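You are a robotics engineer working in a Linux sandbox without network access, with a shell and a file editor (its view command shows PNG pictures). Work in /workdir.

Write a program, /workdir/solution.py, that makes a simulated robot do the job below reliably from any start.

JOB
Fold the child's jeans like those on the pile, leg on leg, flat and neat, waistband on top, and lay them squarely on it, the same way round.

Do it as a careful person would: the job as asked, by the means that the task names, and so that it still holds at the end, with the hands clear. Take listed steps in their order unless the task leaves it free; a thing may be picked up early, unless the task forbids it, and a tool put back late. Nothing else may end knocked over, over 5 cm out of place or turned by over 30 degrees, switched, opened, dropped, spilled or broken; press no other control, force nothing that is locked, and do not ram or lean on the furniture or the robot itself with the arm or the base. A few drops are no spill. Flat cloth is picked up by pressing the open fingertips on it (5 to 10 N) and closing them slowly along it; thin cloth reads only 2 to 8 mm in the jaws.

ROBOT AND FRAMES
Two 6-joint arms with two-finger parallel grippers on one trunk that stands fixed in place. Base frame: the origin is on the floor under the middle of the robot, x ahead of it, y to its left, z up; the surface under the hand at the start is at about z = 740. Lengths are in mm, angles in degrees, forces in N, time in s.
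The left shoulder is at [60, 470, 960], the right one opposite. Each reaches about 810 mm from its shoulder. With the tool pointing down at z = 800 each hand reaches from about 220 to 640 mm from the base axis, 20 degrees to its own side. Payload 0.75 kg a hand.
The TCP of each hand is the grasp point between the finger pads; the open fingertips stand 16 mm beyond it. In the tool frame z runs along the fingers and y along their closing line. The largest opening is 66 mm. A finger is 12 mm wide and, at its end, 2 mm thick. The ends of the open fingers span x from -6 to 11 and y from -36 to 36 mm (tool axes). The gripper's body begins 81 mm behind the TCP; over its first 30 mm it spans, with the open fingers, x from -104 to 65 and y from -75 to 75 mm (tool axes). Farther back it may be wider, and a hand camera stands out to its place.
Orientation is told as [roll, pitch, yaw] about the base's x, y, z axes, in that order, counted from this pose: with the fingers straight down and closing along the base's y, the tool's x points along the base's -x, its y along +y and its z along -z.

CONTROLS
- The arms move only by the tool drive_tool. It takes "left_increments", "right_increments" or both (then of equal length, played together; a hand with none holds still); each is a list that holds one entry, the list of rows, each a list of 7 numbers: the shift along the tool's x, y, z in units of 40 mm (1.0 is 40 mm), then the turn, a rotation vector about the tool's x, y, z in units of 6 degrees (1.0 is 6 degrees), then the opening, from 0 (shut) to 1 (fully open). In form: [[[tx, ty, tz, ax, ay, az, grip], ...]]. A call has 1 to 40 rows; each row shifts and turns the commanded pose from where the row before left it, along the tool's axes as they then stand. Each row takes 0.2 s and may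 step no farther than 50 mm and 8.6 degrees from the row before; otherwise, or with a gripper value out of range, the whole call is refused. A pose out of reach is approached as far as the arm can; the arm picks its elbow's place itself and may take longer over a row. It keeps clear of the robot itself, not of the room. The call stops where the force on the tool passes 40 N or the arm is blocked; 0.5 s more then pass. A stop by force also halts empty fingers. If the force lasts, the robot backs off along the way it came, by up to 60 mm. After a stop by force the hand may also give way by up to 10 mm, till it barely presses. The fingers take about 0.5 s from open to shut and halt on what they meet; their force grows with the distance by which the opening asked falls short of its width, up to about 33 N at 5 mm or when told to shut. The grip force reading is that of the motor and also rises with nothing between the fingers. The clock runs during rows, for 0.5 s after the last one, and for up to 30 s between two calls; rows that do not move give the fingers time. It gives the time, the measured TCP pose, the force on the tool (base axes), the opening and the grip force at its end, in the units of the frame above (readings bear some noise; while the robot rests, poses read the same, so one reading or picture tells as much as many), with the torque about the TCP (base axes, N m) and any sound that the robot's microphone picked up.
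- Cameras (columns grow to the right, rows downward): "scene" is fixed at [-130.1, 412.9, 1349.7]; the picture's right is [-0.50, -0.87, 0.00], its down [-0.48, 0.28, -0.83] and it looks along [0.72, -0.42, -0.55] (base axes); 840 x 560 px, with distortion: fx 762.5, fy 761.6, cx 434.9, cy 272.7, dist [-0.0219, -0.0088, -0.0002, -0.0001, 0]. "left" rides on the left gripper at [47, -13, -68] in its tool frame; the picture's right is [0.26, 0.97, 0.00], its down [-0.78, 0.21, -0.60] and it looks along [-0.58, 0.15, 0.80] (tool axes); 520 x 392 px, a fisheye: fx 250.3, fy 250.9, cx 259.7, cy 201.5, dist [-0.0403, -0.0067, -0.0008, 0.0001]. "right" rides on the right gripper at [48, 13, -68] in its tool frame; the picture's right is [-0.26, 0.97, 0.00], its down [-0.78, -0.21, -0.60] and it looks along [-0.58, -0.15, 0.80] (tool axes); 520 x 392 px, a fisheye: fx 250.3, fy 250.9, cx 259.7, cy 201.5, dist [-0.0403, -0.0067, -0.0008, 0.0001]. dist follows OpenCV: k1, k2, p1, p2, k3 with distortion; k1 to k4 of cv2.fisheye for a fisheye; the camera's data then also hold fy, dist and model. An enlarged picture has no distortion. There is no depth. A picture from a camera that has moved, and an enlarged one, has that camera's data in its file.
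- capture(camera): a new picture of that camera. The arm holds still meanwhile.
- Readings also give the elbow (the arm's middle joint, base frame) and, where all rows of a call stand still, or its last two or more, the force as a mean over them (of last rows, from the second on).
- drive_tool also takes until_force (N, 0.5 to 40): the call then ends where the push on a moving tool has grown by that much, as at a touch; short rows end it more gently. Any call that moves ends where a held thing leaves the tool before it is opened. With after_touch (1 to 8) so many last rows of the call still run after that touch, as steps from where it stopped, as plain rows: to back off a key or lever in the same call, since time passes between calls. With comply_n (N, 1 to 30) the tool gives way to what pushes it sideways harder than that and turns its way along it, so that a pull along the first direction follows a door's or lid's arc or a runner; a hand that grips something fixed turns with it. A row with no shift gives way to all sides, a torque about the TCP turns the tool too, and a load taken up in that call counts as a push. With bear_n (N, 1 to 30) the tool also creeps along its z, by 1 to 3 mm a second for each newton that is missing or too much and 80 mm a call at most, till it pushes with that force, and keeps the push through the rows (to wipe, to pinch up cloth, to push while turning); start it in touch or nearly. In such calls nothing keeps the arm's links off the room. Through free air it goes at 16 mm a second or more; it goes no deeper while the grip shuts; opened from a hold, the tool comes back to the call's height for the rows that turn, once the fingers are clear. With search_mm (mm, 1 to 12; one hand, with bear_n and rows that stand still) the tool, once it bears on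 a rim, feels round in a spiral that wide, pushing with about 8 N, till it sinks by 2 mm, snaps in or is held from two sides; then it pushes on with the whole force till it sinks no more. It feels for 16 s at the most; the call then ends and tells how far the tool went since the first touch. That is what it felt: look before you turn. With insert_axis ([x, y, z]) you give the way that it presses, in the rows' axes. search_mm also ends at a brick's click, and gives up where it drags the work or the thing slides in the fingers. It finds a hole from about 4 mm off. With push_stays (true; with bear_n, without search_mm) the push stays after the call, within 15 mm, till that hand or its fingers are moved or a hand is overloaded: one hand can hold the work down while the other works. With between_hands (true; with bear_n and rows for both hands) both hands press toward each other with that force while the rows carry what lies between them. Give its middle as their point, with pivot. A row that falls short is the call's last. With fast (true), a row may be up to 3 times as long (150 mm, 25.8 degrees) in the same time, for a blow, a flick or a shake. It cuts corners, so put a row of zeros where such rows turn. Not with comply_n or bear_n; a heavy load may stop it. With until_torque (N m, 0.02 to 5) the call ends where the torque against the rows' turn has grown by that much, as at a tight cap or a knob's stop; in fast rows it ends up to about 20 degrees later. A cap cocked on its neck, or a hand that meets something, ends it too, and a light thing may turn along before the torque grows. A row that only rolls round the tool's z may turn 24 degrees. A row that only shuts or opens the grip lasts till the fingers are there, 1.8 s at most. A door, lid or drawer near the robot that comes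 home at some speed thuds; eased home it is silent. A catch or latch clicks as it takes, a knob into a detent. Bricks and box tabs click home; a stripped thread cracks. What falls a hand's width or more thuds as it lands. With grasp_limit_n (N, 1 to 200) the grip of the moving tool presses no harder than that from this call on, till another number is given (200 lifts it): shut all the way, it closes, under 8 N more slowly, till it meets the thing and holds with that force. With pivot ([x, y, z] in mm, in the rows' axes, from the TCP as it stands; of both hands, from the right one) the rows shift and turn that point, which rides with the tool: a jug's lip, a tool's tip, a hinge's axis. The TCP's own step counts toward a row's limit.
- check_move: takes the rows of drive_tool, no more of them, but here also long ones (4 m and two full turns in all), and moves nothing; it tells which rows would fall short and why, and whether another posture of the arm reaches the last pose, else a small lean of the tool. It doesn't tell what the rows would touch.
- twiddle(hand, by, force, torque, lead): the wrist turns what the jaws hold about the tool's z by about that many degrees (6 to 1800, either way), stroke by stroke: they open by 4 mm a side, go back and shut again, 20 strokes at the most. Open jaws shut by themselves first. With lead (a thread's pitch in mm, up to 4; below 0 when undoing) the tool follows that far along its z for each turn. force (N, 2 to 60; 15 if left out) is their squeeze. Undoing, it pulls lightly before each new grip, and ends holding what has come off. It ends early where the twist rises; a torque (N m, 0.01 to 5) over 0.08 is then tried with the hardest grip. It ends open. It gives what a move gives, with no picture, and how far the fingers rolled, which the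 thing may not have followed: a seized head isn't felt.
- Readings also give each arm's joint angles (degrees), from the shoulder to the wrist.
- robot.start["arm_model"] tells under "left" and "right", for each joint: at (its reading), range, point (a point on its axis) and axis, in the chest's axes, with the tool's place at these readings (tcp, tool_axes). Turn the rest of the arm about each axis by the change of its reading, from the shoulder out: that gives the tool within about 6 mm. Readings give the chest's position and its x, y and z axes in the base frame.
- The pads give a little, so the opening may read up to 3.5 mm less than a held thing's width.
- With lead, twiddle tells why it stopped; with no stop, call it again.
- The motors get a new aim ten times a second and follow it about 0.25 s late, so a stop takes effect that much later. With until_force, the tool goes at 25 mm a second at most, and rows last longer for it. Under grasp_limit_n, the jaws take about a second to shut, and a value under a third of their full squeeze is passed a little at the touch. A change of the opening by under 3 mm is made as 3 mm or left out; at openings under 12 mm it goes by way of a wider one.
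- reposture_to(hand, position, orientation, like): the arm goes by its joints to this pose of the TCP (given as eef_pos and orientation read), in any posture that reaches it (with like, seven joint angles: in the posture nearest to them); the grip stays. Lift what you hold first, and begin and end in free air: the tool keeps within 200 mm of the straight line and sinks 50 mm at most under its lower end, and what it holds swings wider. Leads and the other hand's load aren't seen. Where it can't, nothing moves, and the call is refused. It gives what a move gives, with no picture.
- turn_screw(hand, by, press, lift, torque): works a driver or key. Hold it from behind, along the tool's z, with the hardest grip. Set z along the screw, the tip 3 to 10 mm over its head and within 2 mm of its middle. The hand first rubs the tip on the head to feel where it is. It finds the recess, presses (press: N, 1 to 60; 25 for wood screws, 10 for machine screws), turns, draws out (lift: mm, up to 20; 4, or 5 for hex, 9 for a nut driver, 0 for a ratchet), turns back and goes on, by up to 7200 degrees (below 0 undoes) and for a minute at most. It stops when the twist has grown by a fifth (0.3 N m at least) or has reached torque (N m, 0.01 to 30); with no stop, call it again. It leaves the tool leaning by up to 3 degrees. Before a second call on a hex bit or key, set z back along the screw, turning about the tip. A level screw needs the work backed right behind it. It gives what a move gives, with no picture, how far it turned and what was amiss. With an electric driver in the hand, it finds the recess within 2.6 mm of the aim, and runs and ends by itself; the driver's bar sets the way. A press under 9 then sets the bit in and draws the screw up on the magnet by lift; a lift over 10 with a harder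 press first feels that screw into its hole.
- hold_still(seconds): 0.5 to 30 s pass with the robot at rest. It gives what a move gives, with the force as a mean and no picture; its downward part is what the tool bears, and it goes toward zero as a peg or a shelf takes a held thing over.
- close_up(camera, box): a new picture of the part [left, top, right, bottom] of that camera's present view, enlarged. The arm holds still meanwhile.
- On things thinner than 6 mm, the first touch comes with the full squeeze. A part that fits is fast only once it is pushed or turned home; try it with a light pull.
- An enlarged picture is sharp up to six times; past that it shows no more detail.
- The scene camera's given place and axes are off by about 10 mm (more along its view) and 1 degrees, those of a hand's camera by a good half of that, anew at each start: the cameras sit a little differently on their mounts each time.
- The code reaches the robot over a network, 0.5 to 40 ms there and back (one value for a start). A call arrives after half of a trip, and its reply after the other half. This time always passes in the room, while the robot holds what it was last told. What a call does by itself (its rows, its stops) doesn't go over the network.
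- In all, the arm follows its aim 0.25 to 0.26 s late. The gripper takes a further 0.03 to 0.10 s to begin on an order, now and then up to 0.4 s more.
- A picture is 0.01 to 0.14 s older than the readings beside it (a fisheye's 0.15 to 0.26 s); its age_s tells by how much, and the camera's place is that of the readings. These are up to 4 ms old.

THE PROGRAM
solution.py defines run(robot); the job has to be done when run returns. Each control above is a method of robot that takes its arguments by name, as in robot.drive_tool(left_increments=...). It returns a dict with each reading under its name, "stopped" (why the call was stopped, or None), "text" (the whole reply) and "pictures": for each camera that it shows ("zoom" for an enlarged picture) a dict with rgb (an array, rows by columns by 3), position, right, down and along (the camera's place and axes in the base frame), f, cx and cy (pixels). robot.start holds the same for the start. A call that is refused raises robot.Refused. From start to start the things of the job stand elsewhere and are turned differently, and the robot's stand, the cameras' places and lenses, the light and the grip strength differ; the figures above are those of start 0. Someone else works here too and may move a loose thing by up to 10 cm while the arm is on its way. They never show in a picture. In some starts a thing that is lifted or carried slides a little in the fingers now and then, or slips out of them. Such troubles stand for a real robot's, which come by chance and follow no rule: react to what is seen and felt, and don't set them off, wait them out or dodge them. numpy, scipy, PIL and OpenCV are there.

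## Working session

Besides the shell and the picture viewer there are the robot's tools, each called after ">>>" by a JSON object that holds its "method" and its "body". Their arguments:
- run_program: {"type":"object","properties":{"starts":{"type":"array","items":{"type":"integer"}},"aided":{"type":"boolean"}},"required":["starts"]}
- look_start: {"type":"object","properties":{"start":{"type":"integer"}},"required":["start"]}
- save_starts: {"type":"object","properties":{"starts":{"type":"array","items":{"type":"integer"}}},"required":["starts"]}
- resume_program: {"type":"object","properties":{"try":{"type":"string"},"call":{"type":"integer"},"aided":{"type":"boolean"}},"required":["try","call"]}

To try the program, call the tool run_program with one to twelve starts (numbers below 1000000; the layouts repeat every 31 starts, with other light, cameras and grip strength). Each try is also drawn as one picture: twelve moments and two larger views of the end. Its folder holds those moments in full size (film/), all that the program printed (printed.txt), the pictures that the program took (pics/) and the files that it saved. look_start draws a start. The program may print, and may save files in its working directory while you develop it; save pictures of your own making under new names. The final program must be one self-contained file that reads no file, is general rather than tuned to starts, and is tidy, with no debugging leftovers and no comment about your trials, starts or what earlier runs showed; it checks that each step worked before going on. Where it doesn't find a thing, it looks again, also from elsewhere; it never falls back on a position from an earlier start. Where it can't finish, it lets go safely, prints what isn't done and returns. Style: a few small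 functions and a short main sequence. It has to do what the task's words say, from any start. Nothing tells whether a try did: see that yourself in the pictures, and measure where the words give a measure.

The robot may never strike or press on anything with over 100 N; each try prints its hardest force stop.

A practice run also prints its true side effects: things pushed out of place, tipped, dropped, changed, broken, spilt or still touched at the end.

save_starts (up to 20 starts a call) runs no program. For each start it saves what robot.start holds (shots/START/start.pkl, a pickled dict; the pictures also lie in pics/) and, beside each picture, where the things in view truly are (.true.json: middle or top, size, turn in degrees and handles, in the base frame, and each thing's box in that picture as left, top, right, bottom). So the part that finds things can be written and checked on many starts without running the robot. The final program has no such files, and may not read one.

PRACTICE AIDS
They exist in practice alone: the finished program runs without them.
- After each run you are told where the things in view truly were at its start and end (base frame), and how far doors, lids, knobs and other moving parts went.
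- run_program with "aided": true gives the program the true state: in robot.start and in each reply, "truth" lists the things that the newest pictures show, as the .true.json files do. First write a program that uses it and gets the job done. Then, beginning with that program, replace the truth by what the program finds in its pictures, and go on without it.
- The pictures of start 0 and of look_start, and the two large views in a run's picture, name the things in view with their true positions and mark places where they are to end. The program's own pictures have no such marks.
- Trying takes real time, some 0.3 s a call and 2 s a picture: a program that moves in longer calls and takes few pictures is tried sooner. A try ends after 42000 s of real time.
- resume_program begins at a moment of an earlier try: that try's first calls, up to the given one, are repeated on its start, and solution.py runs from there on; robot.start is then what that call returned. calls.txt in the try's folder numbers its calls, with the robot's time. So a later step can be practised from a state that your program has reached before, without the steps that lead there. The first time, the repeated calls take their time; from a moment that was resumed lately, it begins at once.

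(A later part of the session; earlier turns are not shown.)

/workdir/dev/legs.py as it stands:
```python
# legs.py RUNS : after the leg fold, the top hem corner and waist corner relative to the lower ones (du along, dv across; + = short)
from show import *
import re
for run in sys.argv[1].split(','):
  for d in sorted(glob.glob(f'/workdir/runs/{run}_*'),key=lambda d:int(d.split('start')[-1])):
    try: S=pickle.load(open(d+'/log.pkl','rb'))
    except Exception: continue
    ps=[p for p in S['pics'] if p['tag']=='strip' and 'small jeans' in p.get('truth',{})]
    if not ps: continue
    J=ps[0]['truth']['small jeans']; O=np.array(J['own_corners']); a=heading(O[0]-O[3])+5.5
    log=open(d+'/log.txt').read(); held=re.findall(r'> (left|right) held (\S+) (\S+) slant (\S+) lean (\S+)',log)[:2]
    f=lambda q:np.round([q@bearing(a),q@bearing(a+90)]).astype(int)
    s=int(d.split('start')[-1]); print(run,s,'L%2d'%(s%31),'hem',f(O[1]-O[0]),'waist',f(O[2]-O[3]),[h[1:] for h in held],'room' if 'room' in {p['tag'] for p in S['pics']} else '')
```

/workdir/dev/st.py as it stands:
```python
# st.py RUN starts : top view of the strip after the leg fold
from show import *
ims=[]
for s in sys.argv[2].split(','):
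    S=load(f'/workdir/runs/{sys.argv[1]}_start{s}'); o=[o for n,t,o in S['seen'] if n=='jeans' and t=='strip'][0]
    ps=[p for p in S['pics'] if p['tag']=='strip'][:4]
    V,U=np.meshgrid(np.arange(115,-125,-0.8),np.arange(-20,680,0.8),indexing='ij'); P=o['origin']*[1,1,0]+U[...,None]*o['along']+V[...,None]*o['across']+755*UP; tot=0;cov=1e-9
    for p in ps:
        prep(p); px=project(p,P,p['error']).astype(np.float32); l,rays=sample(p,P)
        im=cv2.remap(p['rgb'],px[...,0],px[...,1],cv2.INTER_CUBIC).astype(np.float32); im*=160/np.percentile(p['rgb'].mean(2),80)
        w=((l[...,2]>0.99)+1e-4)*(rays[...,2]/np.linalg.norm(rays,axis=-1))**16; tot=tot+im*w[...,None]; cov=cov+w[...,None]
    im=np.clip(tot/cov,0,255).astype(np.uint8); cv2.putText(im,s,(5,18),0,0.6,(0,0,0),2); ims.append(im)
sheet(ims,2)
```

```bash
cd /workdir/dev; python3 legs.py 033; for s in 2 33 64; do echo == $s; grep -E "^  >|!!" ../runs/033_start$s/log.txt | head -30; done; python3 st.py 033 2,33,64,24,55,86,15,46,20,12,18,10
```

```text
033 2 L 2 hem [-14   6] waist [6 3] [('83.6', '130.6', '18.0', '0.0'), ('546.3', '166.1', '-50.0', '20.0')] 
033 10 L10 hem [-20  13] waist [7 8] [('85.0', '127.5', '18.0', '0.0'), ('616.8', '167.2', '-50.0', '29.0')] 
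033 12 L12 hem [-17  -3] waist [ 5 -6] [('85.6', '124.8', '18.0', '0.0'), ('620.4', '166.9', '-45.0', '0.0')] 
033 15 L15 hem [-15  17] waist [18  3] [('87.8', '128.8', '48.0', '40.0'), ('613.4', '174.0', '-50.0', '35.0')] 
033 18 L18 hem [-11  10] waist [ 6 -2] [('84.1', '127.4', '18.0', '0.0'), ('626.3', '160.3', '-40.0', '0.0')] 
033 20 L20 hem [-17   8] waist [3 3] [('85.6', '130.6', '18.0', '0.0'), ('622.1', '173.5', '-55.0', '43.1')] 
033 24 L24 hem [-12  12] waist [ 9 20] [('84.7', '127.0', '18.0', '12.0'), ('622.0', '167.6', '-25.0', '8.0')] 
033 33 L 2 hem [-15  11] waist [2 7] [('85.2', '129.4', '18.0', '0.0'), ('549.7', '166.5', '-50.0', '20.0')] 
033 46 L15 hem [-15  13] waist [16 -1] [('85.7', '133.1', '48.0', '42.0'), ('612.6', '174.4', '-50.0', '35.0')] 
033 55 L24 hem [-10  10] waist [12  9] [('84.6', '134.2', '18.0', '9.0'), ('620.8', '169.2', '-25.0', '6.0')] 
033 64 L 2 hem [-133  105] waist [6 5] [('84.7', '128.7', '18.0', '0.0'), ('518.9', '174.4', '-20.0', '39.0')] 
033 86 L24 hem [-9 15] waist [11 15] [('84.9', '129.2', '18.0', '10.0'), ('622.0', '167.7', '-25.0', '7.0')] 
== 2
  > misfit [ 6  7  6 12  5  7  5  8  7 12 10 11  5 10] {'left': array([-0.5,  0.3, -0.2,  0.5,  0.2,  2.9]), 'right': array([ 0.8,  0.4, -0.3, -1. , -2.4, -1.6])}
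  > SEEN pile origin [ 394.9 -296.7] dir 9.8 L 230.4 W 202.1
  > mark 1.7
  > SEEN jeans origin [421.  462.8] dir -90.3 L 640.9 W 365.0
  > wall 696.0
  > left back 0.0 turn 0.0 lean 0.0
  > right back 40.0 turn -5.0 lean 20.0
  > edge miss 1.5 bare% 1.1
  > edge miss -2.5 bare% 0.0
  > left held 83.6 130.6 slant 18.0 lean 0.0
  > right held 546.3 166.1 slant -50.0 lean 20.0
  > SEEN jeans origin [341.1 472.3] dir -92.9 L 649.9 W 167.0
== 33
  > misfit [ 5  8  4  9  4  7  5  9  8 13  9  9  4  9] {'left': array([-0.5,  0.5, -0.7,  0.2,  0.3,  3.1]), 'right': array([ 0.8, -0. ,  0.1, -1. , -2.5, -0.7])}
  > SEEN pile origin [ 394.6 -296.8] dir 9.4 L 229.8 W 203.7
  > mark 2.0
  > SEEN jeans origin [425.  463.3] dir -90.6 L 642.5 W 365.6
  > wall 700.0
  > left back 0.0 turn 0.0 lean 0.0
  > right back 40.0 turn -5.0 lean 20.0
  > edge miss -0.5 bare% 2.3
  > edge miss -1.5 bare% 0.0
  > left held 85.2 129.4 slant 18.0 lean 0.0
  > right held 549.7 166.5 slant -50.0 lean 20.0
  > SEEN jeans origin [344.2 472.1] dir -92.8 L 652.7 W 169.1
== 64
  > misfit [ 5  8  5 10  4  7  5  9  7 11  9 10  4  8] {'left': array([-0.5,  0.3, -0.4,  0.3,  0.3,  3. ]), 'right': array([ 0.7,  0. ,  0.1, -1.1, -2.6, -1.3])}
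  > SEEN pile origin [ 399.6 -277.3] dir 0.5 L 225.3 W 197.4
  > mark 10.0
  > SEEN jeans origin [423. 463.] dir -90.4 L 643.8 W 366.7
  > wall 702.0
  > left back 0.0 turn 0.0 lean 0.0
  > right back 90.0 turn 25.0 lean 39.0
  > edge miss 0.5 bare% 0.9
  > edge miss 2.5 bare% 0.0
  > left held 84.7 128.7 slant 18.0 lean 0.0
  > right held 518.9 174.4 slant -20.0 lean 39.0
  > SEEN jeans origin [340.4 469.3] dir -92.3 L 649.4 W 171.4
```

```bash
cd /workdir/dev; diff job_030.py job.py; cat core.py
```

```text
252,253c252,253
< # The flanks of the open fingers and the camera's housing, from the fingertips, and the room that each needs.
< HAND_BULK = [(vec(0, -57, -52), 30), (vec(0, 57, -52), 30), (vec(60, 13, -90), 8)]
---
> # The way of the closing fingers' flanks and the camera's housing, from the fingertips, and the room that each needs.
> HAND_BULK = [(vec(0, y, -52), 30) for y in np.linspace(-57, 57, 7)] + [(vec(60, 13, -90), 14)]
256,270c256,257
< def far_leg_spots(arms, jeans):
<     """Where to pinch the far leg, at its hip and at its hem's corner: each hand's (spot, outward heading)."""
<     across, spots = jeans.direction + 90, {}
<     hip = jeans.at(85, jeans.to_edge(jeans.at(85, 0), across) - 25)
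<     corner = jeans.points[np.argmax(jeans.points @ bearing(across - 45))] - 29 * bearing(across - 45) + TABLE * UP
<     for hand, spot, slants in (("left", hip, range(18, 70, 5)), ("right", corner, range(-45, -75, -5))):
<         headings = [across + slant for slant in slants if pinch_pose(arms, hand, spot, across + slant)]
<         check(headings, "the jeans are out of reach")
<         spots[hand] = spot, headings[0]
<     return spots
< 
< 
< def pile_in_the_way(arms, jeans, pile):
<     """Whether the right hand would touch the pile as it pinches the far hem."""
<     tip, axes = pinch_pose(arms, "right", *far_leg_spots(arms, jeans)["right"])
---
> def clear_of_pile(tip, axes, pile):
>     """Whether a hand that comes down from this hover keeps off the pile."""
274d260
<         note("bulk gap", np.hypot(beside, max(point[2] - PILE_TOP, 0)))  # dev
276,277c262,263
<             return True
<     return False
---
>             return False
>     return True
280,287c266,285
< def make_room(arms, jeans, pile, wall):
<     """Draw the open jeans a little away from the pile; return both as they lie then."""
<     tag("room")  # dev
<     waist = scoop(arms, "left", jeans, wall, END_DEPTH, 0.5)
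<     jeans = draw_by_waist(arms, jeans, waist, 62, wall - 115)  # the hand has to fit behind the waist again
<     let_go(arms, ["left"])
<     pile = look_at_pile(arms, pile)
<     return look_at_jeans(arms, jeans, pile), pile
---
> def first_within_reach(arms, hand, spots, pile):
>     """The first (spot, outward heading) where the hand can pinch without touching the pile."""
>     for spot, outward in spots:
>         pose = pinch_pose(arms, hand, spot, outward)
>         if pose and clear_of_pile(*pose, pile):
>             note(hand, "back", np.linalg.norm(spot - spots[0][0]), "turn", outward - spots[0][1], "lean", np.degrees(np.arccos(-pose[1][2, 2])))  # dev
>             return spot, outward
>     raise Trouble("I can't get at the far leg")
> 
> 
> def far_leg_spots(arms, jeans, pile):
>     """Where to pinch the far leg: at its hip, and across its hem's corner or else more squarely farther up the seam."""
>     across = jeans.direction + 90
>     hip = jeans.at(85, jeans.to_edge(jeans.at(85, 0), across) - 25)
>     corner = jeans.points[np.argmax(jeans.points @ bearing(across - 45))] - 29 * bearing(across - 45) + TABLE * UP
>     ways = sorted((up * np.sin(np.radians(slant)) + 0.25 * abs(slant - 45), up, slant)
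>                   for up in range(0, 120, 10) for slant in range(20, 75, 5))
>     spots = {"left": [(hip, across + slant) for slant in range(18, 70, 5)],
>              "right": [(corner - up * jeans.along, across - slant) for _, up, slant in ways]}
>     return {hand: first_within_reach(arms, hand, spots[hand], pile) for hand in HANDS}
290c288
< def fold_leg_on_leg(arms, jeans):
---
> def fold_leg_on_leg(arms, jeans, pile):
293c291
<     spots = far_leg_spots(arms, jeans)
---
>     spots = far_leg_spots(arms, jeans, pile)
308,309c306,307
<                 height = np.interp(side, [-1, -0.45, 0, 0.55, 0.9, 1], [20, 70, 120, 100, 45, 6])
<                 tip = jeans.at(u - 8 * rise + 2 * share, v * side - 12 * share, height)
---
>                 height = np.interp(side, [-1, -0.8, 0, 0.55, 0.9, 1], [25, 58, 138, 109, 47, 6])
>                 tip = jeans.at(u - 8 * rise + 2 * share, v * side - 3 * share, height)
473,475c471
<         if pile_in_the_way(arms, jeans, pile):
<             jeans, pile = make_room(arms, jeans, pile, wall)
<         jeans = fold_leg_on_leg(arms, jeans)
---
>         jeans = fold_leg_on_leg(arms, jeans, pile)
477a474
>     if once("stop after legs"): return 0  # dev
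import copy
from contextlib import suppress

import cv2
import numpy as np
from scipy import ndimage
from scipy.linalg import block_diag
from scipy.spatial.transform import Rotation
from scipy.stats import siegelslopes

HANDS = ("left", "right")
TABLE = 740.0
UP = np.array([0.0, 0.0, 1.0])
FINGERS_DOWN = np.diag([-1.0, 1.0, -1.0])
TIP = np.array([3.0, 0.0, 16.0])  # between the fingertips, in the tool frame
TIP_CORNERS = np.array([[8.0, -33.0, 16.0], [8.0, 33.0, 16.0]])  # as a hand's camera sees them
WRIST_TO_TIP = 216.0
MOST_STRETCH = 580.0
HALF_OPENING = 33.0
# Spread of the unknown errors: six joint zeros, then the camera's turn and shift on its mount.
ERROR_SPREAD = np.r_[np.radians([1.5, 1.5, 1.5, 4, 2, 6, 0.7, 0.7, 0.7]), 5, 5, 5]
PICTURE_SPREAD = np.r_[np.radians([0.4, 0.4, 0.4]), 1.2, 1.2, 1.2]


class Trouble(Exception):
    """A step that could not be done."""


def check(condition, complaint):
    if not condition:
        raise Trouble(complaint)


# ---------------------------------------------------------------- geometry

def vec(*values):
    return np.array(values, float)


def turn(rotation_vector):
    return Rotation.from_rotvec(rotation_vector).as_matrix()


def turn_between(a, b):
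    return Rotation.from_matrix(b @ a.T).as_rotvec()


def heading(direction):
    return np.degrees(np.arctan2(direction[1], direction[0]))


def bearing(degrees):
    return vec(np.cos(np.radians(degrees)), np.sin(np.radians(degrees)), 0)


def tool(yaw, lean=0.0, toward=0.0):
    """The tool turned by yaw, its fingers swung out of the vertical by lean toward a heading."""
    return turn(np.radians(lean) * bearing(toward - 90)) @ turn(np.radians(yaw) * UP) @ FINGERS_DOWN


def yaw_of(axes):
    return heading(-axes[:, 0])


def joint_motions(model, angles, point):
    """How each joint turns and moves a point on the tool (6 x 6), and the tool's pose."""
    rotation, shift, columns = np.eye(3), np.zeros(3), []
    for axis, place, zero, angle in zip(model["axis"], model["point"], model["at"], angles):
        if any(axis):
            axis, place = rotation @ axis, rotation @ place + shift
            columns.append(np.r_[axis, np.cross(axis, point - model["chest"] - place)])
            step = turn(axis * np.radians(angle - zero))
            rotation, shift = step @ rotation, step @ (shift - place) + place
    pose = rotation @ model["tcp"] + shift + model["chest"], rotation @ np.transpose(model["tool_axes"])
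    return np.transpose(columns), pose


# ---------------------------------------------------------------- arms

class Arms:
    """Both arms, moved and read by the true place of their fingertips."""

    def __init__(self, robot):
        self.robot, self.reply = robot, robot.start
        chest = vec(*self.reply["chest position"])
        self.model = {h: dict(robot.start["arm_model"][h], chest=chest) for h in HANDS}
        self.errors = {h: np.zeros(12) for h in HANDS}
        self.proven = False  # whether a pinch has borne out these errors
        self.grip = {h: 1.0 for h in HANDS}
        self.woods = {h: [] for h in HANDS}
        self.home = {h: self.reading(h) for h in HANDS}
        self.command, self.goal = dict(self.home), {h: self.pose(h) for h in HANDS}

    def reading(self, hand):
        tilt = Rotation.from_euler("xyz", self.reply[hand + "_orientation"], degrees=True)
        return vec(*self.reply[hand + "_eef_pos"]), tilt.as_matrix() @ FINGERS_DOWN

    def angles(self, hand):
        return vec(*self.reply[hand + "_joint angles"])

    def width(self, hand):
        return self.reply[hand + "_width"]

    def pose(self, hand):
        tcp, axes = self.reading(hand)
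        error = joint_motions(self.model[hand], self.angles(hand), tcp)[0] @ self.errors[hand][:6]
        axes = turn(error[:3]) @ axes
        return tcp + error[3:] + axes @ TIP, axes

    def from_shoulder(self, hand, point):
        return point - self.model[hand]["point"][1] - self.model[hand]["chest"]

    def stretch(self, hand, tip, axes):
        """Distance from the shoulder to the wrist."""
        return np.linalg.norm(self.from_shoulder(hand, tip - WRIST_TO_TIP * axes[:, 2]))

    def reachable(self, hand, tip, axes):
        """The pose, with the wrist leaned off the robot's body or toward its shoulder as far as needed."""
        axes = turn(np.radians(np.clip(0.8 * (245 - tip[0]), 0, 30) * (tip[2] < TABLE + 120)) * bearing(90)) @ axes
        step = turn(np.radians(1) * bearing(heading(self.from_shoulder(hand, tip)) - 90))
        for _ in range(80):
            if self.stretch(hand, tip, axes) > MOST_STRETCH:
                axes = step @ axes
        return tip, axes

    def correct(self, errors):
        """Take newly measured errors of the arms into account."""
        before = {h: self.pose(h) for h in HANDS}
        self.errors = errors
        for hand, (was_at, was_held) in before.items():
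            (at, held), (tip, axes) = self.pose(hand), self.goal[hand]
            self.goal[hand] = tip + at - was_at, held @ was_held.T @ axes

    def commands_for(self, hand, poses):
        """The TCP commands that bring the fingertips truly to these successive poses."""
        angles, commands = self.angles(hand), []
        moving = [any(axis) for axis in self.model[hand]["axis"]]
        weights = vec(200, 200, 200, 1, 1, 1)
        for tip, axes in poses:
            tcp = tip - axes @ TIP
            for _ in range(3):
                motions, (at, held) = joint_motions(self.model[hand], angles, tcp)
                error = motions @ self.errors[hand][:6]
                miss = (np.r_[turn_between(held, axes), tcp - at] - error) * weights
                scaled = motions * weights[:, None]
                angles[moving] += np.degrees(np.linalg.solve(scaled.T @ scaled + 200 * np.eye(6), scaled.T @ miss))
            commands.append((tcp - error[3:], turn(-error[:3]) @ axes))
        return commands

    def follow(self, paths, grips=None, **options):
        """Drive each hand through its list of (tip, axes), one a row."""
        openings = {h: np.linspace(self.grip[h], (grips or {}).get(h, self.grip[h]), len(paths[h]) + 1) for h in paths}
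        self.grip.update(grips or {})
        commands = {h: [self.command[h]] + self.commands_for(h, path) for h, path in paths.items()}
        rows = {h: [] for h in paths}
        for i in range(len(next(iter(paths.values())))):
            steps = {h: (c[i + 1][0] - c[i][0], turn_between(c[i][1], c[i + 1][1])) for h, c in commands.items()}
            parts = int(max(max(np.linalg.norm(s) / 49, np.linalg.norm(t) / 0.148) for s, t in steps.values())) + 1
            for hand, (shift, spin) in steps.items():
                for part in range(parts):
                    axes = turn(spin * part / parts) @ commands[hand][i][1]
                    row = np.r_[shift @ axes / 40, np.degrees(spin) @ axes / 6] / parts
                    rows[hand].append([*map(float, row), float(openings[hand][i + 1])])
        for hand, path in paths.items():
            self.command[hand], self.goal[hand] = commands[hand][-1], path[-1]
        for first in range(0, len(next(iter(rows.values()))), 40):
            batch = {h + "_increments": [r[first:first + 40]] for h, r in rows.items()}
            self.reply = self.robot.drive_tool(**batch, **options)
            if self.reply["stopped"] or "out of reach" in self.reply["text"]:
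                for hand in paths:
                    self.command[hand], self.goal[hand] = self.reading(hand), self.pose(hand)
            check(not self.reply["stopped"], f"a move was stopped ({self.reply['stopped']})")

    def move(self, goals, step=45.0, grips=None, **options):
        """Go straight through each hand's (tip, axes), or list of them, at step mm a row."""
        ways = {h: [self.goal[h]] + (g if isinstance(g, list) else [g]) for h, g in goals.items()}
        paths = {h: [] for h in goals}
        for i in range(1, len(next(iter(ways.values())))):
            legs = {h: (w[i][0] - w[i - 1][0], turn_between(w[i - 1][1], w[i][1])) for h, w in ways.items()}
            count = int(max(max(np.linalg.norm(s) / step, np.linalg.norm(t) / 0.135) for s, t in legs.values())) + 1
            for hand, (shift, spin) in legs.items():
                tip, axes = ways[hand][i - 1]
                paths[hand] += [(tip + shift * k / count, turn(spin * k / count) @ axes) for k in range(1, count + 1)]
        self.follow(paths, grips, **options)

    def shift(self, shifts, **options):
        self.move({h: (self.goal[h][0] + s, self.goal[h][1]) for h, s in shifts.items()}, **options)

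    def settle(self, goals):
        """Take out what the soft joints have left between the hands and their goals."""
        trims = {}
        for hand, (tip, axes) in goals.items():
            at, held = self.pose(hand)
            trims[hand] = self.goal[hand][0] + tip - at, axes @ held.T @ self.goal[hand][1]
        self.move(trims)

    def go_home(self, hand):
        """Back to the starting posture, which also makes the commanded pose known again after a stop."""
        place, tilt, angles = (self.robot.start[hand + name] for name in ("_eef_pos", "_orientation", "_joint angles"))
        self.reply = self.robot.reposture_to(hand=hand, position=place, orientation=tilt, like=angles)
        self.command[hand], self.goal[hand] = self.home[hand], self.pose(hand)

    def set_grip(self, grips, **options):
        self.follow({h: [self.goal[h]] for h in grips}, grips, **options)

    def picture(self, hand):
        """A picture of a hand's camera, with how the arm's errors move that camera."""
        picture = self.robot.capture(camera=hand)["pictures"][hand]
        tcp, axes = self.reading(hand)
        joints = joint_motions(self.model[hand], self.angles(hand), picture["position"])[0]
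        picture.update(hand=hand, tool=(tcp, axes), motions=np.hstack([joints, block_diag(axes, axes)]))
        picture["error"] = picture["motions"] @ self.errors[hand]
        self.woods[hand].append(wood_colour(picture))
        picture["wood"] = np.median(self.woods[hand], axis=0)
        picture["layers"] = colour_layers(picture)
        return picture


# ---------------------------------------------------------------- cameras

def light_and_blueness(picture):
    smooth = cv2.GaussianBlur(picture["rgb"].astype(np.float32) + 4, (0, 0), 1)
    return smooth.mean(axis=2), np.log(smooth[..., 2] / smooth[..., 0])


def wood_colour(picture):
    """The brightness and blueness of the bare table in a picture."""
    table = project(picture, grid(range(280, 740, 10), range(-480, 520, 10), TABLE), picture["error"])
    light, blueness = (ndimage.map_coordinates(layer, table.T[::-1], order=0) for layer in light_and_blueness(picture))
    bright = np.percentile(light[light > 20], 80)
    return bright, np.percentile(blueness[light > bright / 2], 20)


def colour_layers(picture):
    """Per pixel: how much it is denim, its log brightness, and whether it is clear of the dark robot."""
    (light, blueness), (wood_light, wood_blueness) = light_and_blueness(picture), picture["wood"]
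    denim = np.clip((blueness - wood_blueness - 0.12) / 0.3, 0, 1)
    clear = cv2.erode((light > 0.46 * wood_light).astype(np.uint8), np.ones((5, 5), np.uint8))
    return np.dstack([denim, np.log(picture["rgb"].mean(axis=2) + 4), clear]).astype(np.float32)


def project(picture, points, error):
    """Pixels of points in a fisheye picture whose camera is off by error (turn, shift)."""
    axes = turn(error[:3]) @ np.transpose([picture["right"], picture["down"], picture["along"]])
    x, y, z = np.moveaxis((points - picture["position"] - error[3:]) @ axes, -1, 0)
    radius = np.hypot(x, y) + 1e-9
    angle = np.minimum(np.arctan2(radius, z), 1.3)
    scale = angle * np.polyval([*picture["dist"][::-1], 1], angle ** 2) / radius
    return np.stack([picture["cx"] + picture["f"] * x * scale, picture["cy"] + picture["fy"] * y * scale], -1)


def sample(picture, points):
    """The picture's layers at a grid of points, and the rays to them."""
    pixels = project(picture, points, picture["error"]).astype(np.float32)
    layers = cv2.remap(picture["layers"], pixels[..., 0], pixels[..., 1], cv2.INTER_LINEAR)
    return layers, points - picture["position"] - picture["error"][3:]


def grid(xs, ys, z):
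    x, y = np.meshgrid(xs, ys, indexing="ij")
    return np.stack([x, y, np.full(x.shape, float(z))], -1)


def fingertip_pixels(pictures, expected):
    """The corners of the two dark fingertips, which stay put while the scene changes."""
    light = np.percentile([p["rgb"].mean(axis=2) for p in pictures], 70, axis=0)
    found = []
    for (u, v), inward in zip(expected.astype(int) - 50, (0.6, -0.6)):
        window = light[v:v + 120, u:u + 100]
        dark = window < np.percentile(window, [2, 70]).mean()
        _, labels, stats, _ = cv2.connectedComponentsWithStats(dark.astype(np.uint8))
        rows, columns = np.nonzero(labels == 1 + np.argmax(stats[1:, cv2.CC_STAT_AREA]))
        corner = np.argmax(inward * columns - rows)
        found.append([u + columns[corner], v + rows[corner]])
    return np.array(found, float)


def errors_from_fingertips(pictures):
    """Mean and covariance of a hand's errors once its camera has seen the fingertips."""
    picture, (tcp, axes) = pictures[0], pictures[0]["tool"]
    corners, mount = tcp + TIP_CORNERS @ axes.T, picture["motions"] * (np.arange(12) >= 6)
    seen = fingertip_pixels(pictures, project(picture, corners, np.zeros(6))).ravel()
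    mean, prior = np.zeros(12), np.diag(ERROR_SPREAD ** 2)
    for _ in range(3):
        pixels = [project(picture, corners, mount @ (mean + 1e-4 * d)).ravel() for d in np.eye(13, 12, -1)]
        slope = np.transpose(pixels[1:] - pixels[0]) / 1e-4
        gain = prior @ slope.T @ np.linalg.inv(slope @ prior @ slope.T + 2.0 * np.eye(4))
        mean = gain @ (seen - pixels[0] + slope @ mean)
    return mean, prior - gain @ slope @ prior


def table_pattern(picture, points, spacing, blur):
    """Outline and grain of the table as one picture shows them: values, weights, slopes by camera error."""
    layers, rays = sample(picture, points)
    steep = -rays[..., 2] / np.linalg.norm(rays, axis=-1)
    seen = ((layers[..., 2] > 0.99) & (steep > 0.35)).astype(np.float32)

    def smooth(layer, size):
        total, weight = (cv2.GaussianBlur(part, (0, 0), size / spacing) for part in (layer * seen, seen))
        return total / (weight + 1e-3)

    grain = smooth(layers[..., 1], max(blur / 2, 2)) - smooth(layers[..., 1], 2 * blur + 4)
    values = np.dstack([smooth(layers[..., 0], blur), 6 * grain * (blur < 10)])
    weights = seen * np.clip(2 * cv2.GaussianBlur(seen, (0, 0), blur / spacing) - 1, 0, 1) ** 2 * steep ** 2
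    gx, gy = np.gradient(values, spacing, axis=(0, 1))
    slope = np.stack([gx, gy, -(gx * rays[..., :1] + gy * rays[..., 1:2]) / rays[..., 2:]], -1)
    slopes = -np.concatenate([np.cross(rays[:, :, None], slope), slope], -1)
    return values.ravel(), np.repeat(weights.ravel(), 2), slopes.reshape(-1, 6)


def align(pictures, covariance, blurs):
    """Shift the pictures' camera errors till they agree on the table; return how far each still differs."""
    start = np.concatenate([p["error"] for p in pictures])
    errors, stiffness = start.copy(), np.linalg.inv(covariance)
    for blur in blurs:
        spacing = min(8, max(3, blur * 0.7))
        points = grid(np.arange(200, 760, spacing), np.arange(-230, 560, spacing), TABLE + 5)
        values, weights, slopes = map(np.array, zip(*(table_pattern(p, points, spacing, blur) for p in pictures)))
        differences = values - np.average(values, 0, weights + 1e-9)
        shared = weights * (weights.sum(0) > weights + 0.05)
        misfit = np.sqrt((shared * differences ** 2).sum(1) / (shared.sum(1) + 1e-9))
        weights = weights / (1 + (differences / 0.15) ** 2) * 25 * (spacing / blur) ** 2 + 1e-9
        differences = values - np.average(values, 0, weights)
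        weighted = slopes * weights[..., None]
        common = np.hstack(weighted) / np.sqrt(weights.sum(0))[:, None]
        normal = block_diag(*(weighted.transpose(0, 2, 1) @ slopes)) - common.T @ common
        pull = np.einsum("npk,np->nk", weighted, differences).ravel()
        errors -= np.linalg.solve(normal + stiffness, pull + stiffness @ (errors - start))
        for picture, error in zip(pictures, errors.reshape(-1, 6)):
            picture["error"] = error.copy()
    return misfit


def calibrate(pictures):
    """Each hand's errors from pictures of the same table, and how far the pictures still differ."""
    priors = [errors_from_fingertips([p for p in pictures if p["hand"] == h]) for h in HANDS]
    mean, spread = np.concatenate([m for m, _ in priors]), block_diag(*(c for _, c in priors))
    motions = np.vstack([np.hstack([p["motions"] * (p["hand"] == h) for h in HANDS]) for p in pictures])
    covariance = motions @ spread @ motions.T + np.diag(np.tile(PICTURE_SPREAD ** 2, len(pictures)))
    for picture, error in zip(pictures, (motions @ mean).reshape(-1, 6)):
        picture["error"] = error
    misfit = align(pictures, covariance, [30] * 3 + [14] * 3 + [6] * 4 + [3] * 4)
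    found = np.concatenate([p["error"] for p in pictures]) - motions @ mean
    mean = mean + spread @ motions.T @ np.linalg.solve(covariance, found)
    return dict(zip(HANDS, mean.reshape(2, 12))), misfit


def top_view(pictures, points):
    """Denim share, log brightness and coverage at a grid of points, from the steepest clear views."""
    total, cover = 0, 1e-9
    for picture in pictures:
        layers, rays = sample(picture, points)
        weight = (layers[..., 2] > 0.99) * (rays[..., 2] / np.linalg.norm(rays, axis=-1)) ** 8
        total, cover = total + layers[..., :2] * weight[..., None], cover + weight
    return total[..., 0] / cover, total[..., 1] / cover, cover > 1e-3
```

View /workdir/view/a.png

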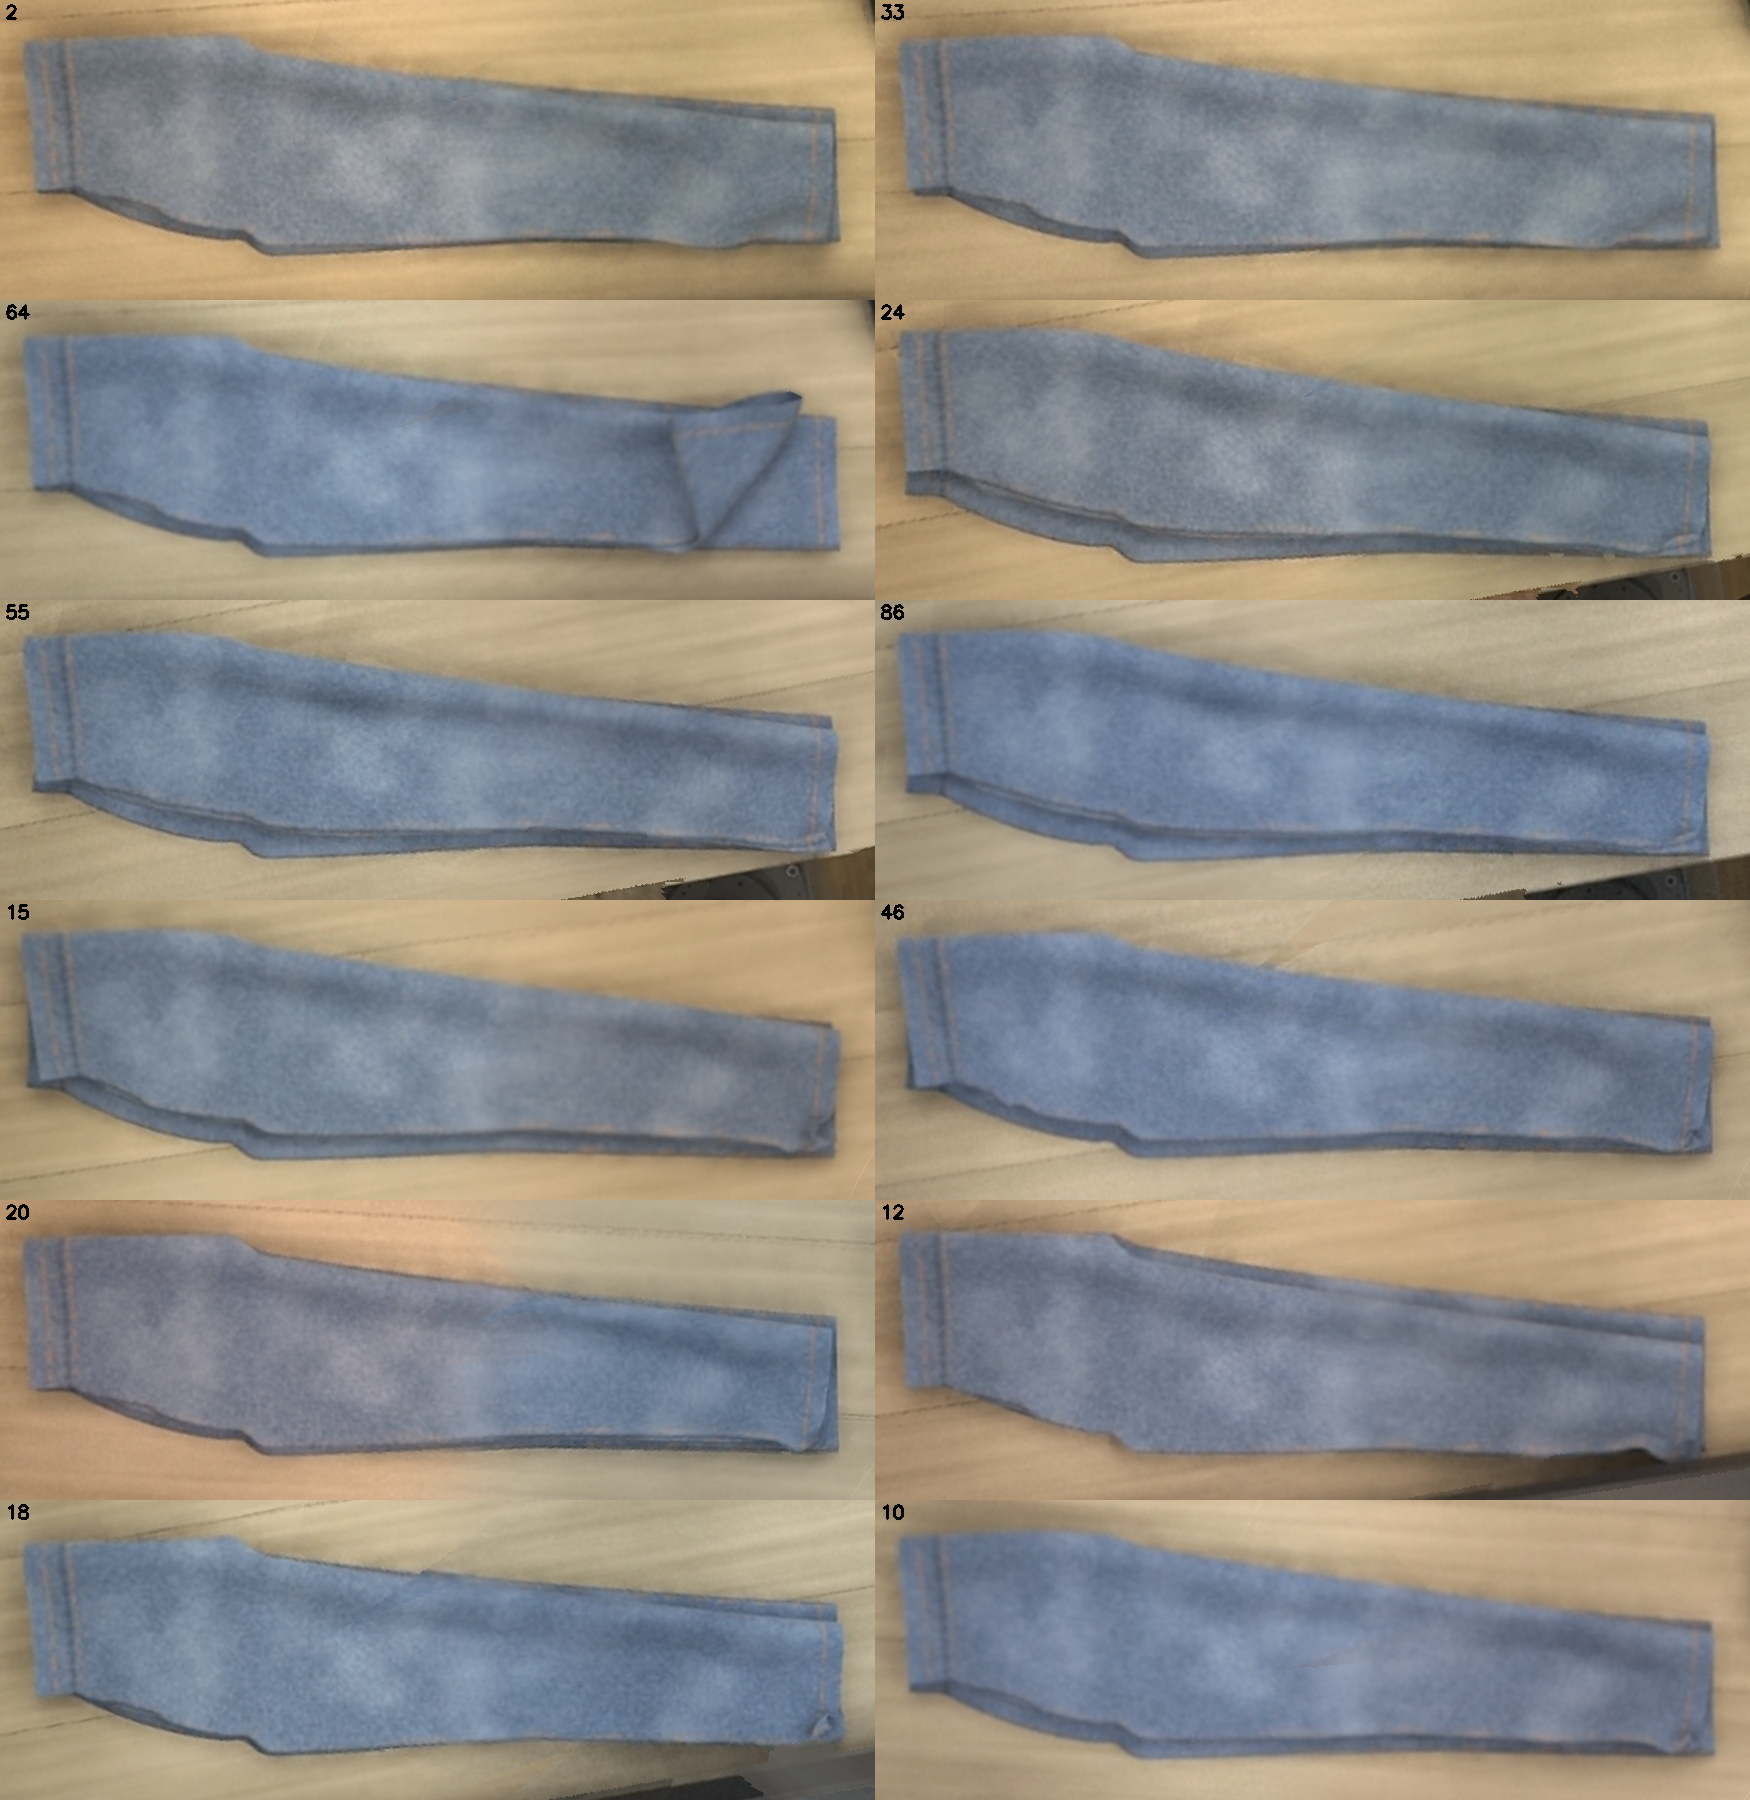

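```bash
cd /workdir/dev; cat see.py; ls ../runs/033_start64 ../runs/033_start64/*; cat ../runs/033_start64/log.txt | head -60
```

```text
# ---------------------------------------------------------------- finding the cloth

PILE_TOP = TABLE + 52
CELL = 2.5


def sides(u, v):
    """Slice by slice along u: where the slice is, and its least and greatest v."""
    slices = np.round((u - u.min()) / 5).astype(int)
    filled = np.unique(slices)
    return u.min() + 5 * filled, ndimage.minimum(v, slices, filled), ndimage.maximum(v, slices, filled)


def slant(u, v):
    """The angle of the line on which most of the points lie."""
    near = np.abs(v - np.polyval(siegelslopes(v, u), u)) < 5
    return np.degrees(np.arctan(np.polyfit(u[near], v[near], 1)[0]))


class Outline:
    """Cloth seen from above, with axes of its own: u along it from its first end, v leftward from its middle."""

    def __init__(self, points, direction, guide=0.5, skip=0.0):
        """Square up to the right side (guide 0) or the middle line (0.5), leaving out a first share."""
        self.points = points = points * [1, 1, 0]
        for _ in range(3):
            u, right, left = sides(points @ bearing(direction), points @ bearing(direction + 90))
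            first = int(skip * len(u))
            direction += slant(u[first:], (right + guide * (left - right))[first:])
        self.direction, self.along, self.across = direction, bearing(direction), bearing(direction + 90)
        _, right, left = sides(points @ self.along, points @ self.across)
        _, start, end = sides(points @ self.across, points @ self.along)
        (right, start), (left, end) = [[np.percentile(side, share) for side in pair]
                                       for pair, share in (((right, start), 20), ((left, end), 80))]
        self.origin = start * self.along + (right + left) / 2 * self.across
        self.length, self.width = end - start, left - right

    def at(self, u, v, z=0.0):
        return self.origin + u * self.along + v * self.across + (TABLE + z) * UP

    def middle(self):
        return self.at(self.length / 2, 0)

    def place_of(self, point):
        return (point - self.origin) @ self.along, (point - self.origin) @ self.across

    def placed(self, origin, direction):
        """The same outline moved to another origin and direction."""
        moved = copy.copy(self)
        moved.origin, moved.direction = origin * [1, 1, 0], direction
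        moved.along, moved.across = bearing(direction), bearing(direction + 90)
        moved.points = moved.origin + np.transpose(self.place_of(self.points)) @ [moved.along, moved.across]
        return moved

    def to_edge(self, point, outward):
        """How far the cloth goes on from a point toward a heading."""
        offsets = self.points - point
        return np.max(offsets[np.abs(offsets @ bearing(outward + 90)) < 3] @ bearing(outward), initial=0)

    def middle_at(self, u):
        """The middle of the cloth across, at u."""
        along, across = self.place_of(self.points)
        return np.mean(across[np.abs(along - u) < 8])


def denim_patches(pictures, z, least_width, without=None):
    """The points of each patch of denim at height z that is nowhere narrower than least_width."""
    points = grid(np.arange(160, 790, CELL), np.arange(-600, 600, CELL), z)
    gaps = ndimage.label(top_view(pictures, points)[0] <= 0.5)[0]
    denim = (gaps == 0) | (np.bincount(gaps.ravel())[gaps] * CELL ** 2 < 12000)  # small gaps are shadows
    if without:
        u, v = without.place_of(points)
        denim &= (np.abs(u - without.length / 2) > without.length / 2 + 6) | (np.abs(v) > without.width / 2 + 6)
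    radius = least_width / 2 / CELL
    cores, count = ndimage.label(ndimage.distance_transform_edt(denim) > radius)
    patches = [points[denim & (ndimage.distance_transform_edt(cores != n + 1) < 1.45 * radius)] for n in range(count)]
    return [patch for patch in patches if len(patch) * CELL ** 2 > 20000]


def waistband_mark(pictures, pile):
    """How much more the seams of a waistband show near the pile's last end than near its first."""
    u, v, z = np.split(grid(np.arange(8, pile.length - 8), np.linspace(-0.1, 0.3, 30) * pile.width, PILE_TOP), 3, -1)
    light = top_view(pictures, pile.at(u, v, z - TABLE))[1]
    lines = np.median(np.abs(ndimage.gaussian_filter(light, 1.5) - ndimage.gaussian_filter(light, (5, 1.5))), axis=1)
    return lines[-40:].max() / (lines[:40].max() + 1e-9)


def find_pile(pictures):
    """The pile's top, with u running away from the robot."""
    patches = [patch for patch in denim_patches(pictures, PILE_TOP, 135) if len(patch) * CELL ** 2 < 70000]
    check(patches, "I see no pile")
    points = min(patches, key=lambda patch: patch[:, 1].mean())
    _, size, angle = cv2.minAreaRect(points[:, :2].astype(np.float32))
    return Outline(points, (angle + 90 * (size[0] < size[1]) + 90) % 180 - 90)


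def find_wall(pictures):
    """The y of the dark gap between the table and the wall on its left."""
    ys = np.arange(600, 760, 2.0)
    _, light, covered = top_view(pictures, grid(np.arange(280, 560, 5), ys, TABLE))
    return ys[np.argmin(np.median(np.where(covered, light, np.inf), axis=0))]


def find_jeans(pictures, pile, direction):
    """The jeans on the table, however far they are folded, with u running about toward a heading."""
    def points_at(height):
        patches = denim_patches(pictures, TABLE + height, 20, without=pile)
        check(patches, "I don't see the jeans")
        return max(patches, key=len)

    rough = Outline(points_at(12), direction)
    if rough.width > 1.5 * pile.width:
        return Outline(points_at(6), rough.direction)
    if rough.length > 1.5 * pile.length:
        return Outline(rough.points, rough.direction, guide=0, skip=0.4)
    return Outline(points_at(22), rough.direction)


def legs_apart(jeans):
    """Whether the outline is whole at its first end and split in two toward its last."""
    u, v = jeans.place_of(jeans.points)
    return jeans.width > 280 and np.mean(u[np.abs(v) < 15]) < 0.3 * jeans.length


def size_gap(a, b):
    return max(abs(a.length - b.length), abs(a.width - b.width))


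def bare_share(picture, cloth):
    """How much of the cloth's outline near the camera shows the table instead."""
    layers, rays = sample(picture, cloth.points[None, ::4] + (TABLE + 6) * UP)
    near = (layers[..., 2] > 0.99) & (np.linalg.norm(rays[..., :2], axis=-1) < 220)
    return np.sum(near & (layers[..., 0] < 0.5)) / (np.sum(near) + 1)
../runs/033_start64/calls.txt
../runs/033_start64/film.png
../runs/033_start64/log.pkl
../runs/033_start64/log.txt
../runs/033_start64/printed.txt
../runs/033_start64/solution.py

../runs/033_start64:
calls.txt
film
film.png
log.pkl
log.txt
pics
printed.txt
solution.py

../runs/033_start64/film:
00_0s.png
01_5s.png
02_5s.png
03_14s.png
04_23s.png
05_29s.png
06_29s.png
07_35s.png
08_42s.png
09_48s.png
10_48s.png
11_50s.png

../runs/033_start64/pics:
000_left.json
000_left.png
000_right.json
000_right.png
000_scene.json
000_scene.png
001_left.json
001_left.png
002_right.json
002_right.png
004_left.json
004_left.png
005_right.json
005_right.png
008_left.json
008_left.png
009_right.json
009_right.png
011_left.json
011_left.png
012_right.json
012_right.png
014_left.json
014_left.png
015_right.json
015_right.png
018_left.json
018_left.png
019_right.json
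019_right.png
021_left.json
021_left.png
022_right.json
022_right.png
025_right.json
025_right.png
027_right.json
027_right.png
030_left.json
030_left.png
031_right.json
031_right.png
041_left.json
041_left.png
042_right.json
042_right.png
046_left.json
046_left.png
047_right.json
047_right.png
052_left.json
052_left.png
053_right.json
053_right.png
055_left.json
055_left.png
056_right.json
056_right.png
start None None
      truth own [[223, -179, 749], [598, -186, 749], [551, 459, 748], [299, 463, 751]] box [[598, -186], [551, 459], [299, 463], [223, -179]] top 759.0 neck [423.0, 462.0, 742.0]
      truth pile [510.0, -291.0, 779.0] -89.0
== survey
#3 t=2.9 l goal=[400, 330, 1020] off=[-1, -1, 0] ang=0 F=[-8, 1, -3] w=65.9
#3 t=2.9 r goal=[400, -385, 1030] off=[-2, 2, 0] ang=1 F=[-7, -1, -3] w=65.9
#6 t=5.2 l goal=[380, 200, 1020] off=[1, 1, -1] ang=1 F=[-8, 5, -3] w=65.9
#6 t=5.2 r goal=[320, -120, 975] off=[-2, -2, 5] ang=1 F=[-3, -6, -1] w=65.9
#9 t=7.6 l goal=[340, 300, 900] off=[0, 0, -5] ang=1 F=[4, -4, 0] w=65.9
#9 t=7.6 r goal=[330, -150, 900] off=[0, 0, -7] ang=1 F=[5, 5, 0] w=65.9
#12 t=9.6 l goal=[500, 400, 900] off=[-1, -1, 2] ang=0 F=[-8, 1, -1] w=65.9
#12 t=9.6 r goal=[480, -230, 900] off=[-2, 2, 4] ang=1 F=[-7, -3, -1] w=65.9
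#15 t=14.5 l goal=[540, 250, 870] off=[0, 2, 0] ang=0 F=[-9, 5, -1] w=65.9
#15 t=14.5 r goal=[470, -120, 900] off=[0, 0, 4] ang=1 F=[-7, -6, -2] w=65.9
#18 t=17.1 l goal=[520, 330, 850] off=[-2, 0, -12] ang=2 F=[7, -3, -2] w=65.9
#18 t=17.1 r goal=[540, -150, 870] off=[-4, 2, -17] ang=2 F=[7, 6, -1] w=65.9
  > misfit [ 5  8  5 10  4  7  5  9  7 11  9 10  4  8] {'left': array([-0.5,  0.3, -0.4,  0.3,  0.3,  3. ]), 'right': array([ 0.7,  0. ,  0.1, -1.1, -2.6, -1.3])}
== pile
#21 t=22.8 r goal=[468, -271, 1010] off=[-1, 2, -15] ang=2 F=[0, 0, -3] w=65.9
#23 t=24.8 r goal=[480, -298, 1010] off=[-1, 2, -8] ang=2 F=[3, 2, 0] w=65.9
  > SEEN pile origin [ 399.6 -277.3] dir 0.5 L 225.3 W 197.4
  > mark 10.0
  > SEEN jeans origin [423. 463.] dir -90.4 L 643.8 W 366.7
  > wall 702.0
== pinch1
  > left back 0.0 turn 0.0 lean 0.0
  > right back 90.0 turn 25.0 lean 39.0
#25 t=29.2 l goal=[581, 387, 772] off=[2, -1, 5] ang=0 F=[3, 0, 2] w=65.9
#25 t=29.2 r goal=[619, -71, 772] off=[-1, 1, 2] ang=1 F=[-10, -4, 3] w=65.9
  > edge miss 0.5 bare% 0.9
  > edge miss 2.5 bare% 0.0
#28 t=30.3 l goal=[580, 388, 751] off=[3, -2, 5] ang=0 F=[2, 0, 2] w=65.9
#28 t=30.3 r goal=[622, -73, 755] off=[-2, 4, 3] ang=1 F=[-9, -4, 2] w=65.9
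#29 t=31.2 l goal=[579, 389, 740] off=[3, -1, 6] ang=0 F=[2, 0, 2] w=65.9
#29 t=31.2 r goal=[623, -76, 743] off=[-2, 5, 5] ang=1 F=[0, 0, 2] w=65.9
#30 t=31.9 l goal=[579, 389, 736] off=[3, -1, 7] ang=0 F=[1, 0, 4] w=65.9
#30 t=31.9 r goal=[623, -76, 739] off=[-2, 6, 7] ang=1 F=[-8, -4, 5] w=65.9
#31 t=32.7 l goal=[579, 389, 733] off=[3, -2, 9] ang=0 F=[-2, 0, 9] w=65.9
#31 t=32.7 r goal=[623, -76, 736] off=[-1, 6, 9] ang=1 F=[-10, -5, 5] w=65.9
      truth own [[223, -179, 749], [601, -185, 750], [551, 459, 747], [299, 463, 751]] box [[601, -185], [551, 459], [299, 463], [223, -179]] top 759.0 neck [423.0, 462.0, 742.0]
#32 t=33.4 r goal=[623, -76, 733] off=[0, 6, 12] ang=1 F=[-6, -3, 5] w=65.9
      truth own [[223, -179, 749], [603, -184, 750], [551, 459, 746], [299, 463, 751]] box [[603, -184], [551, 459], [299, 463], [223, -179]] top 759.0 neck [423.0, 462.0, 742.0]
#33 t=34.1 r goal=[623, -76, 731] off=[1, 7, 14] ang=1 F=[-4, -2, 7] w=65.9
#34 t=34.9 r goal=[623, -76, 729] off=[1, 8, 16] ang=2 F=[-9, -5, 10] w=65.9
      truth own [[222, -178, 749], [612, -171, 750], [555, 451, 746], [303, 464, 751]] box [[612, -171], [555, 451], [303, 464], [222, -178]] top 759.0 neck [427.0, 462.0, 742.0]
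#35 t=37.6 l goal=[536, 375, 733] off=[12, 1, 9] ang=2 F=[10, -1, 11] w=2.6
#35 t=37.6 r goal=[581, -60, 729] off=[12, 3, 17] ang=2 F=[10, 2, 8] w=2.2
== fold1
  > left held 84.7 128.7 slant 18.0 lean 0.0
  > right held 518.9 174.4 slant -20.0 lean 39.0
      truth own [[221, -178, 749], [336, -44, 772], [317, 457, 775], [303, 464, 749]] box [[426, 460], [303, 464], [221, -178], [330, -180]] top 788.0 neck [425.0, 461.0, 752.0]
#38 t=41.5 l goal=[310, 383, 765] off=[6, -2, 5] ang=1 F=[0, -1, 3] w=2.2
#38 t=41.5 r goal=[242, -57, 765] off=[3, 3, 7] ang=1 F=[-1, -1, 2] w=2.2
      truth own [[221, -178, 749], [333, -44, 771], [315, 458, 771], [304, 464, 749]] box [[426, 459], [304, 464], [221, -178], [330, -180]] top 789.0 neck [425.0, 460.0, 754.0]
#39 t=42.5 l goal=[304, 385, 760] off=[7, -2, 5] ang=1 F=[2, -1, 3] w=2.2
#39 t=42.5 r goal=[239, -60, 758] off=[3, 4, 6] ang=1 F=[-1, 0, 2] w=2.2
      truth own [[222, -177, 749], [334, -44, 769], [309, 458, 769], [304, 464, 749]] box [[425, 459], [304, 464], [222, -177], [330, -180]] top 778.0 neck [425.0, 459.0, 753.0]
#42 t=43.6 l goal=[304, 385, 760] off=[7, -2, 4] ang=1 F=[2, -1, 2] w=65.9
#42 t=43.6 r goal=[239, -60, 758] off=[2, 3, 6] ang=1 F=[0, -2, 2] w=65.5
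      truth own [[222, -177, 749], [331, -47, 771], [309, 458, 769], [304, 464, 749]] box [[425, 459], [304, 464], [222, -177], [330, -180]] top 779.0 neck [425.0, 459.0, 754.0]
```

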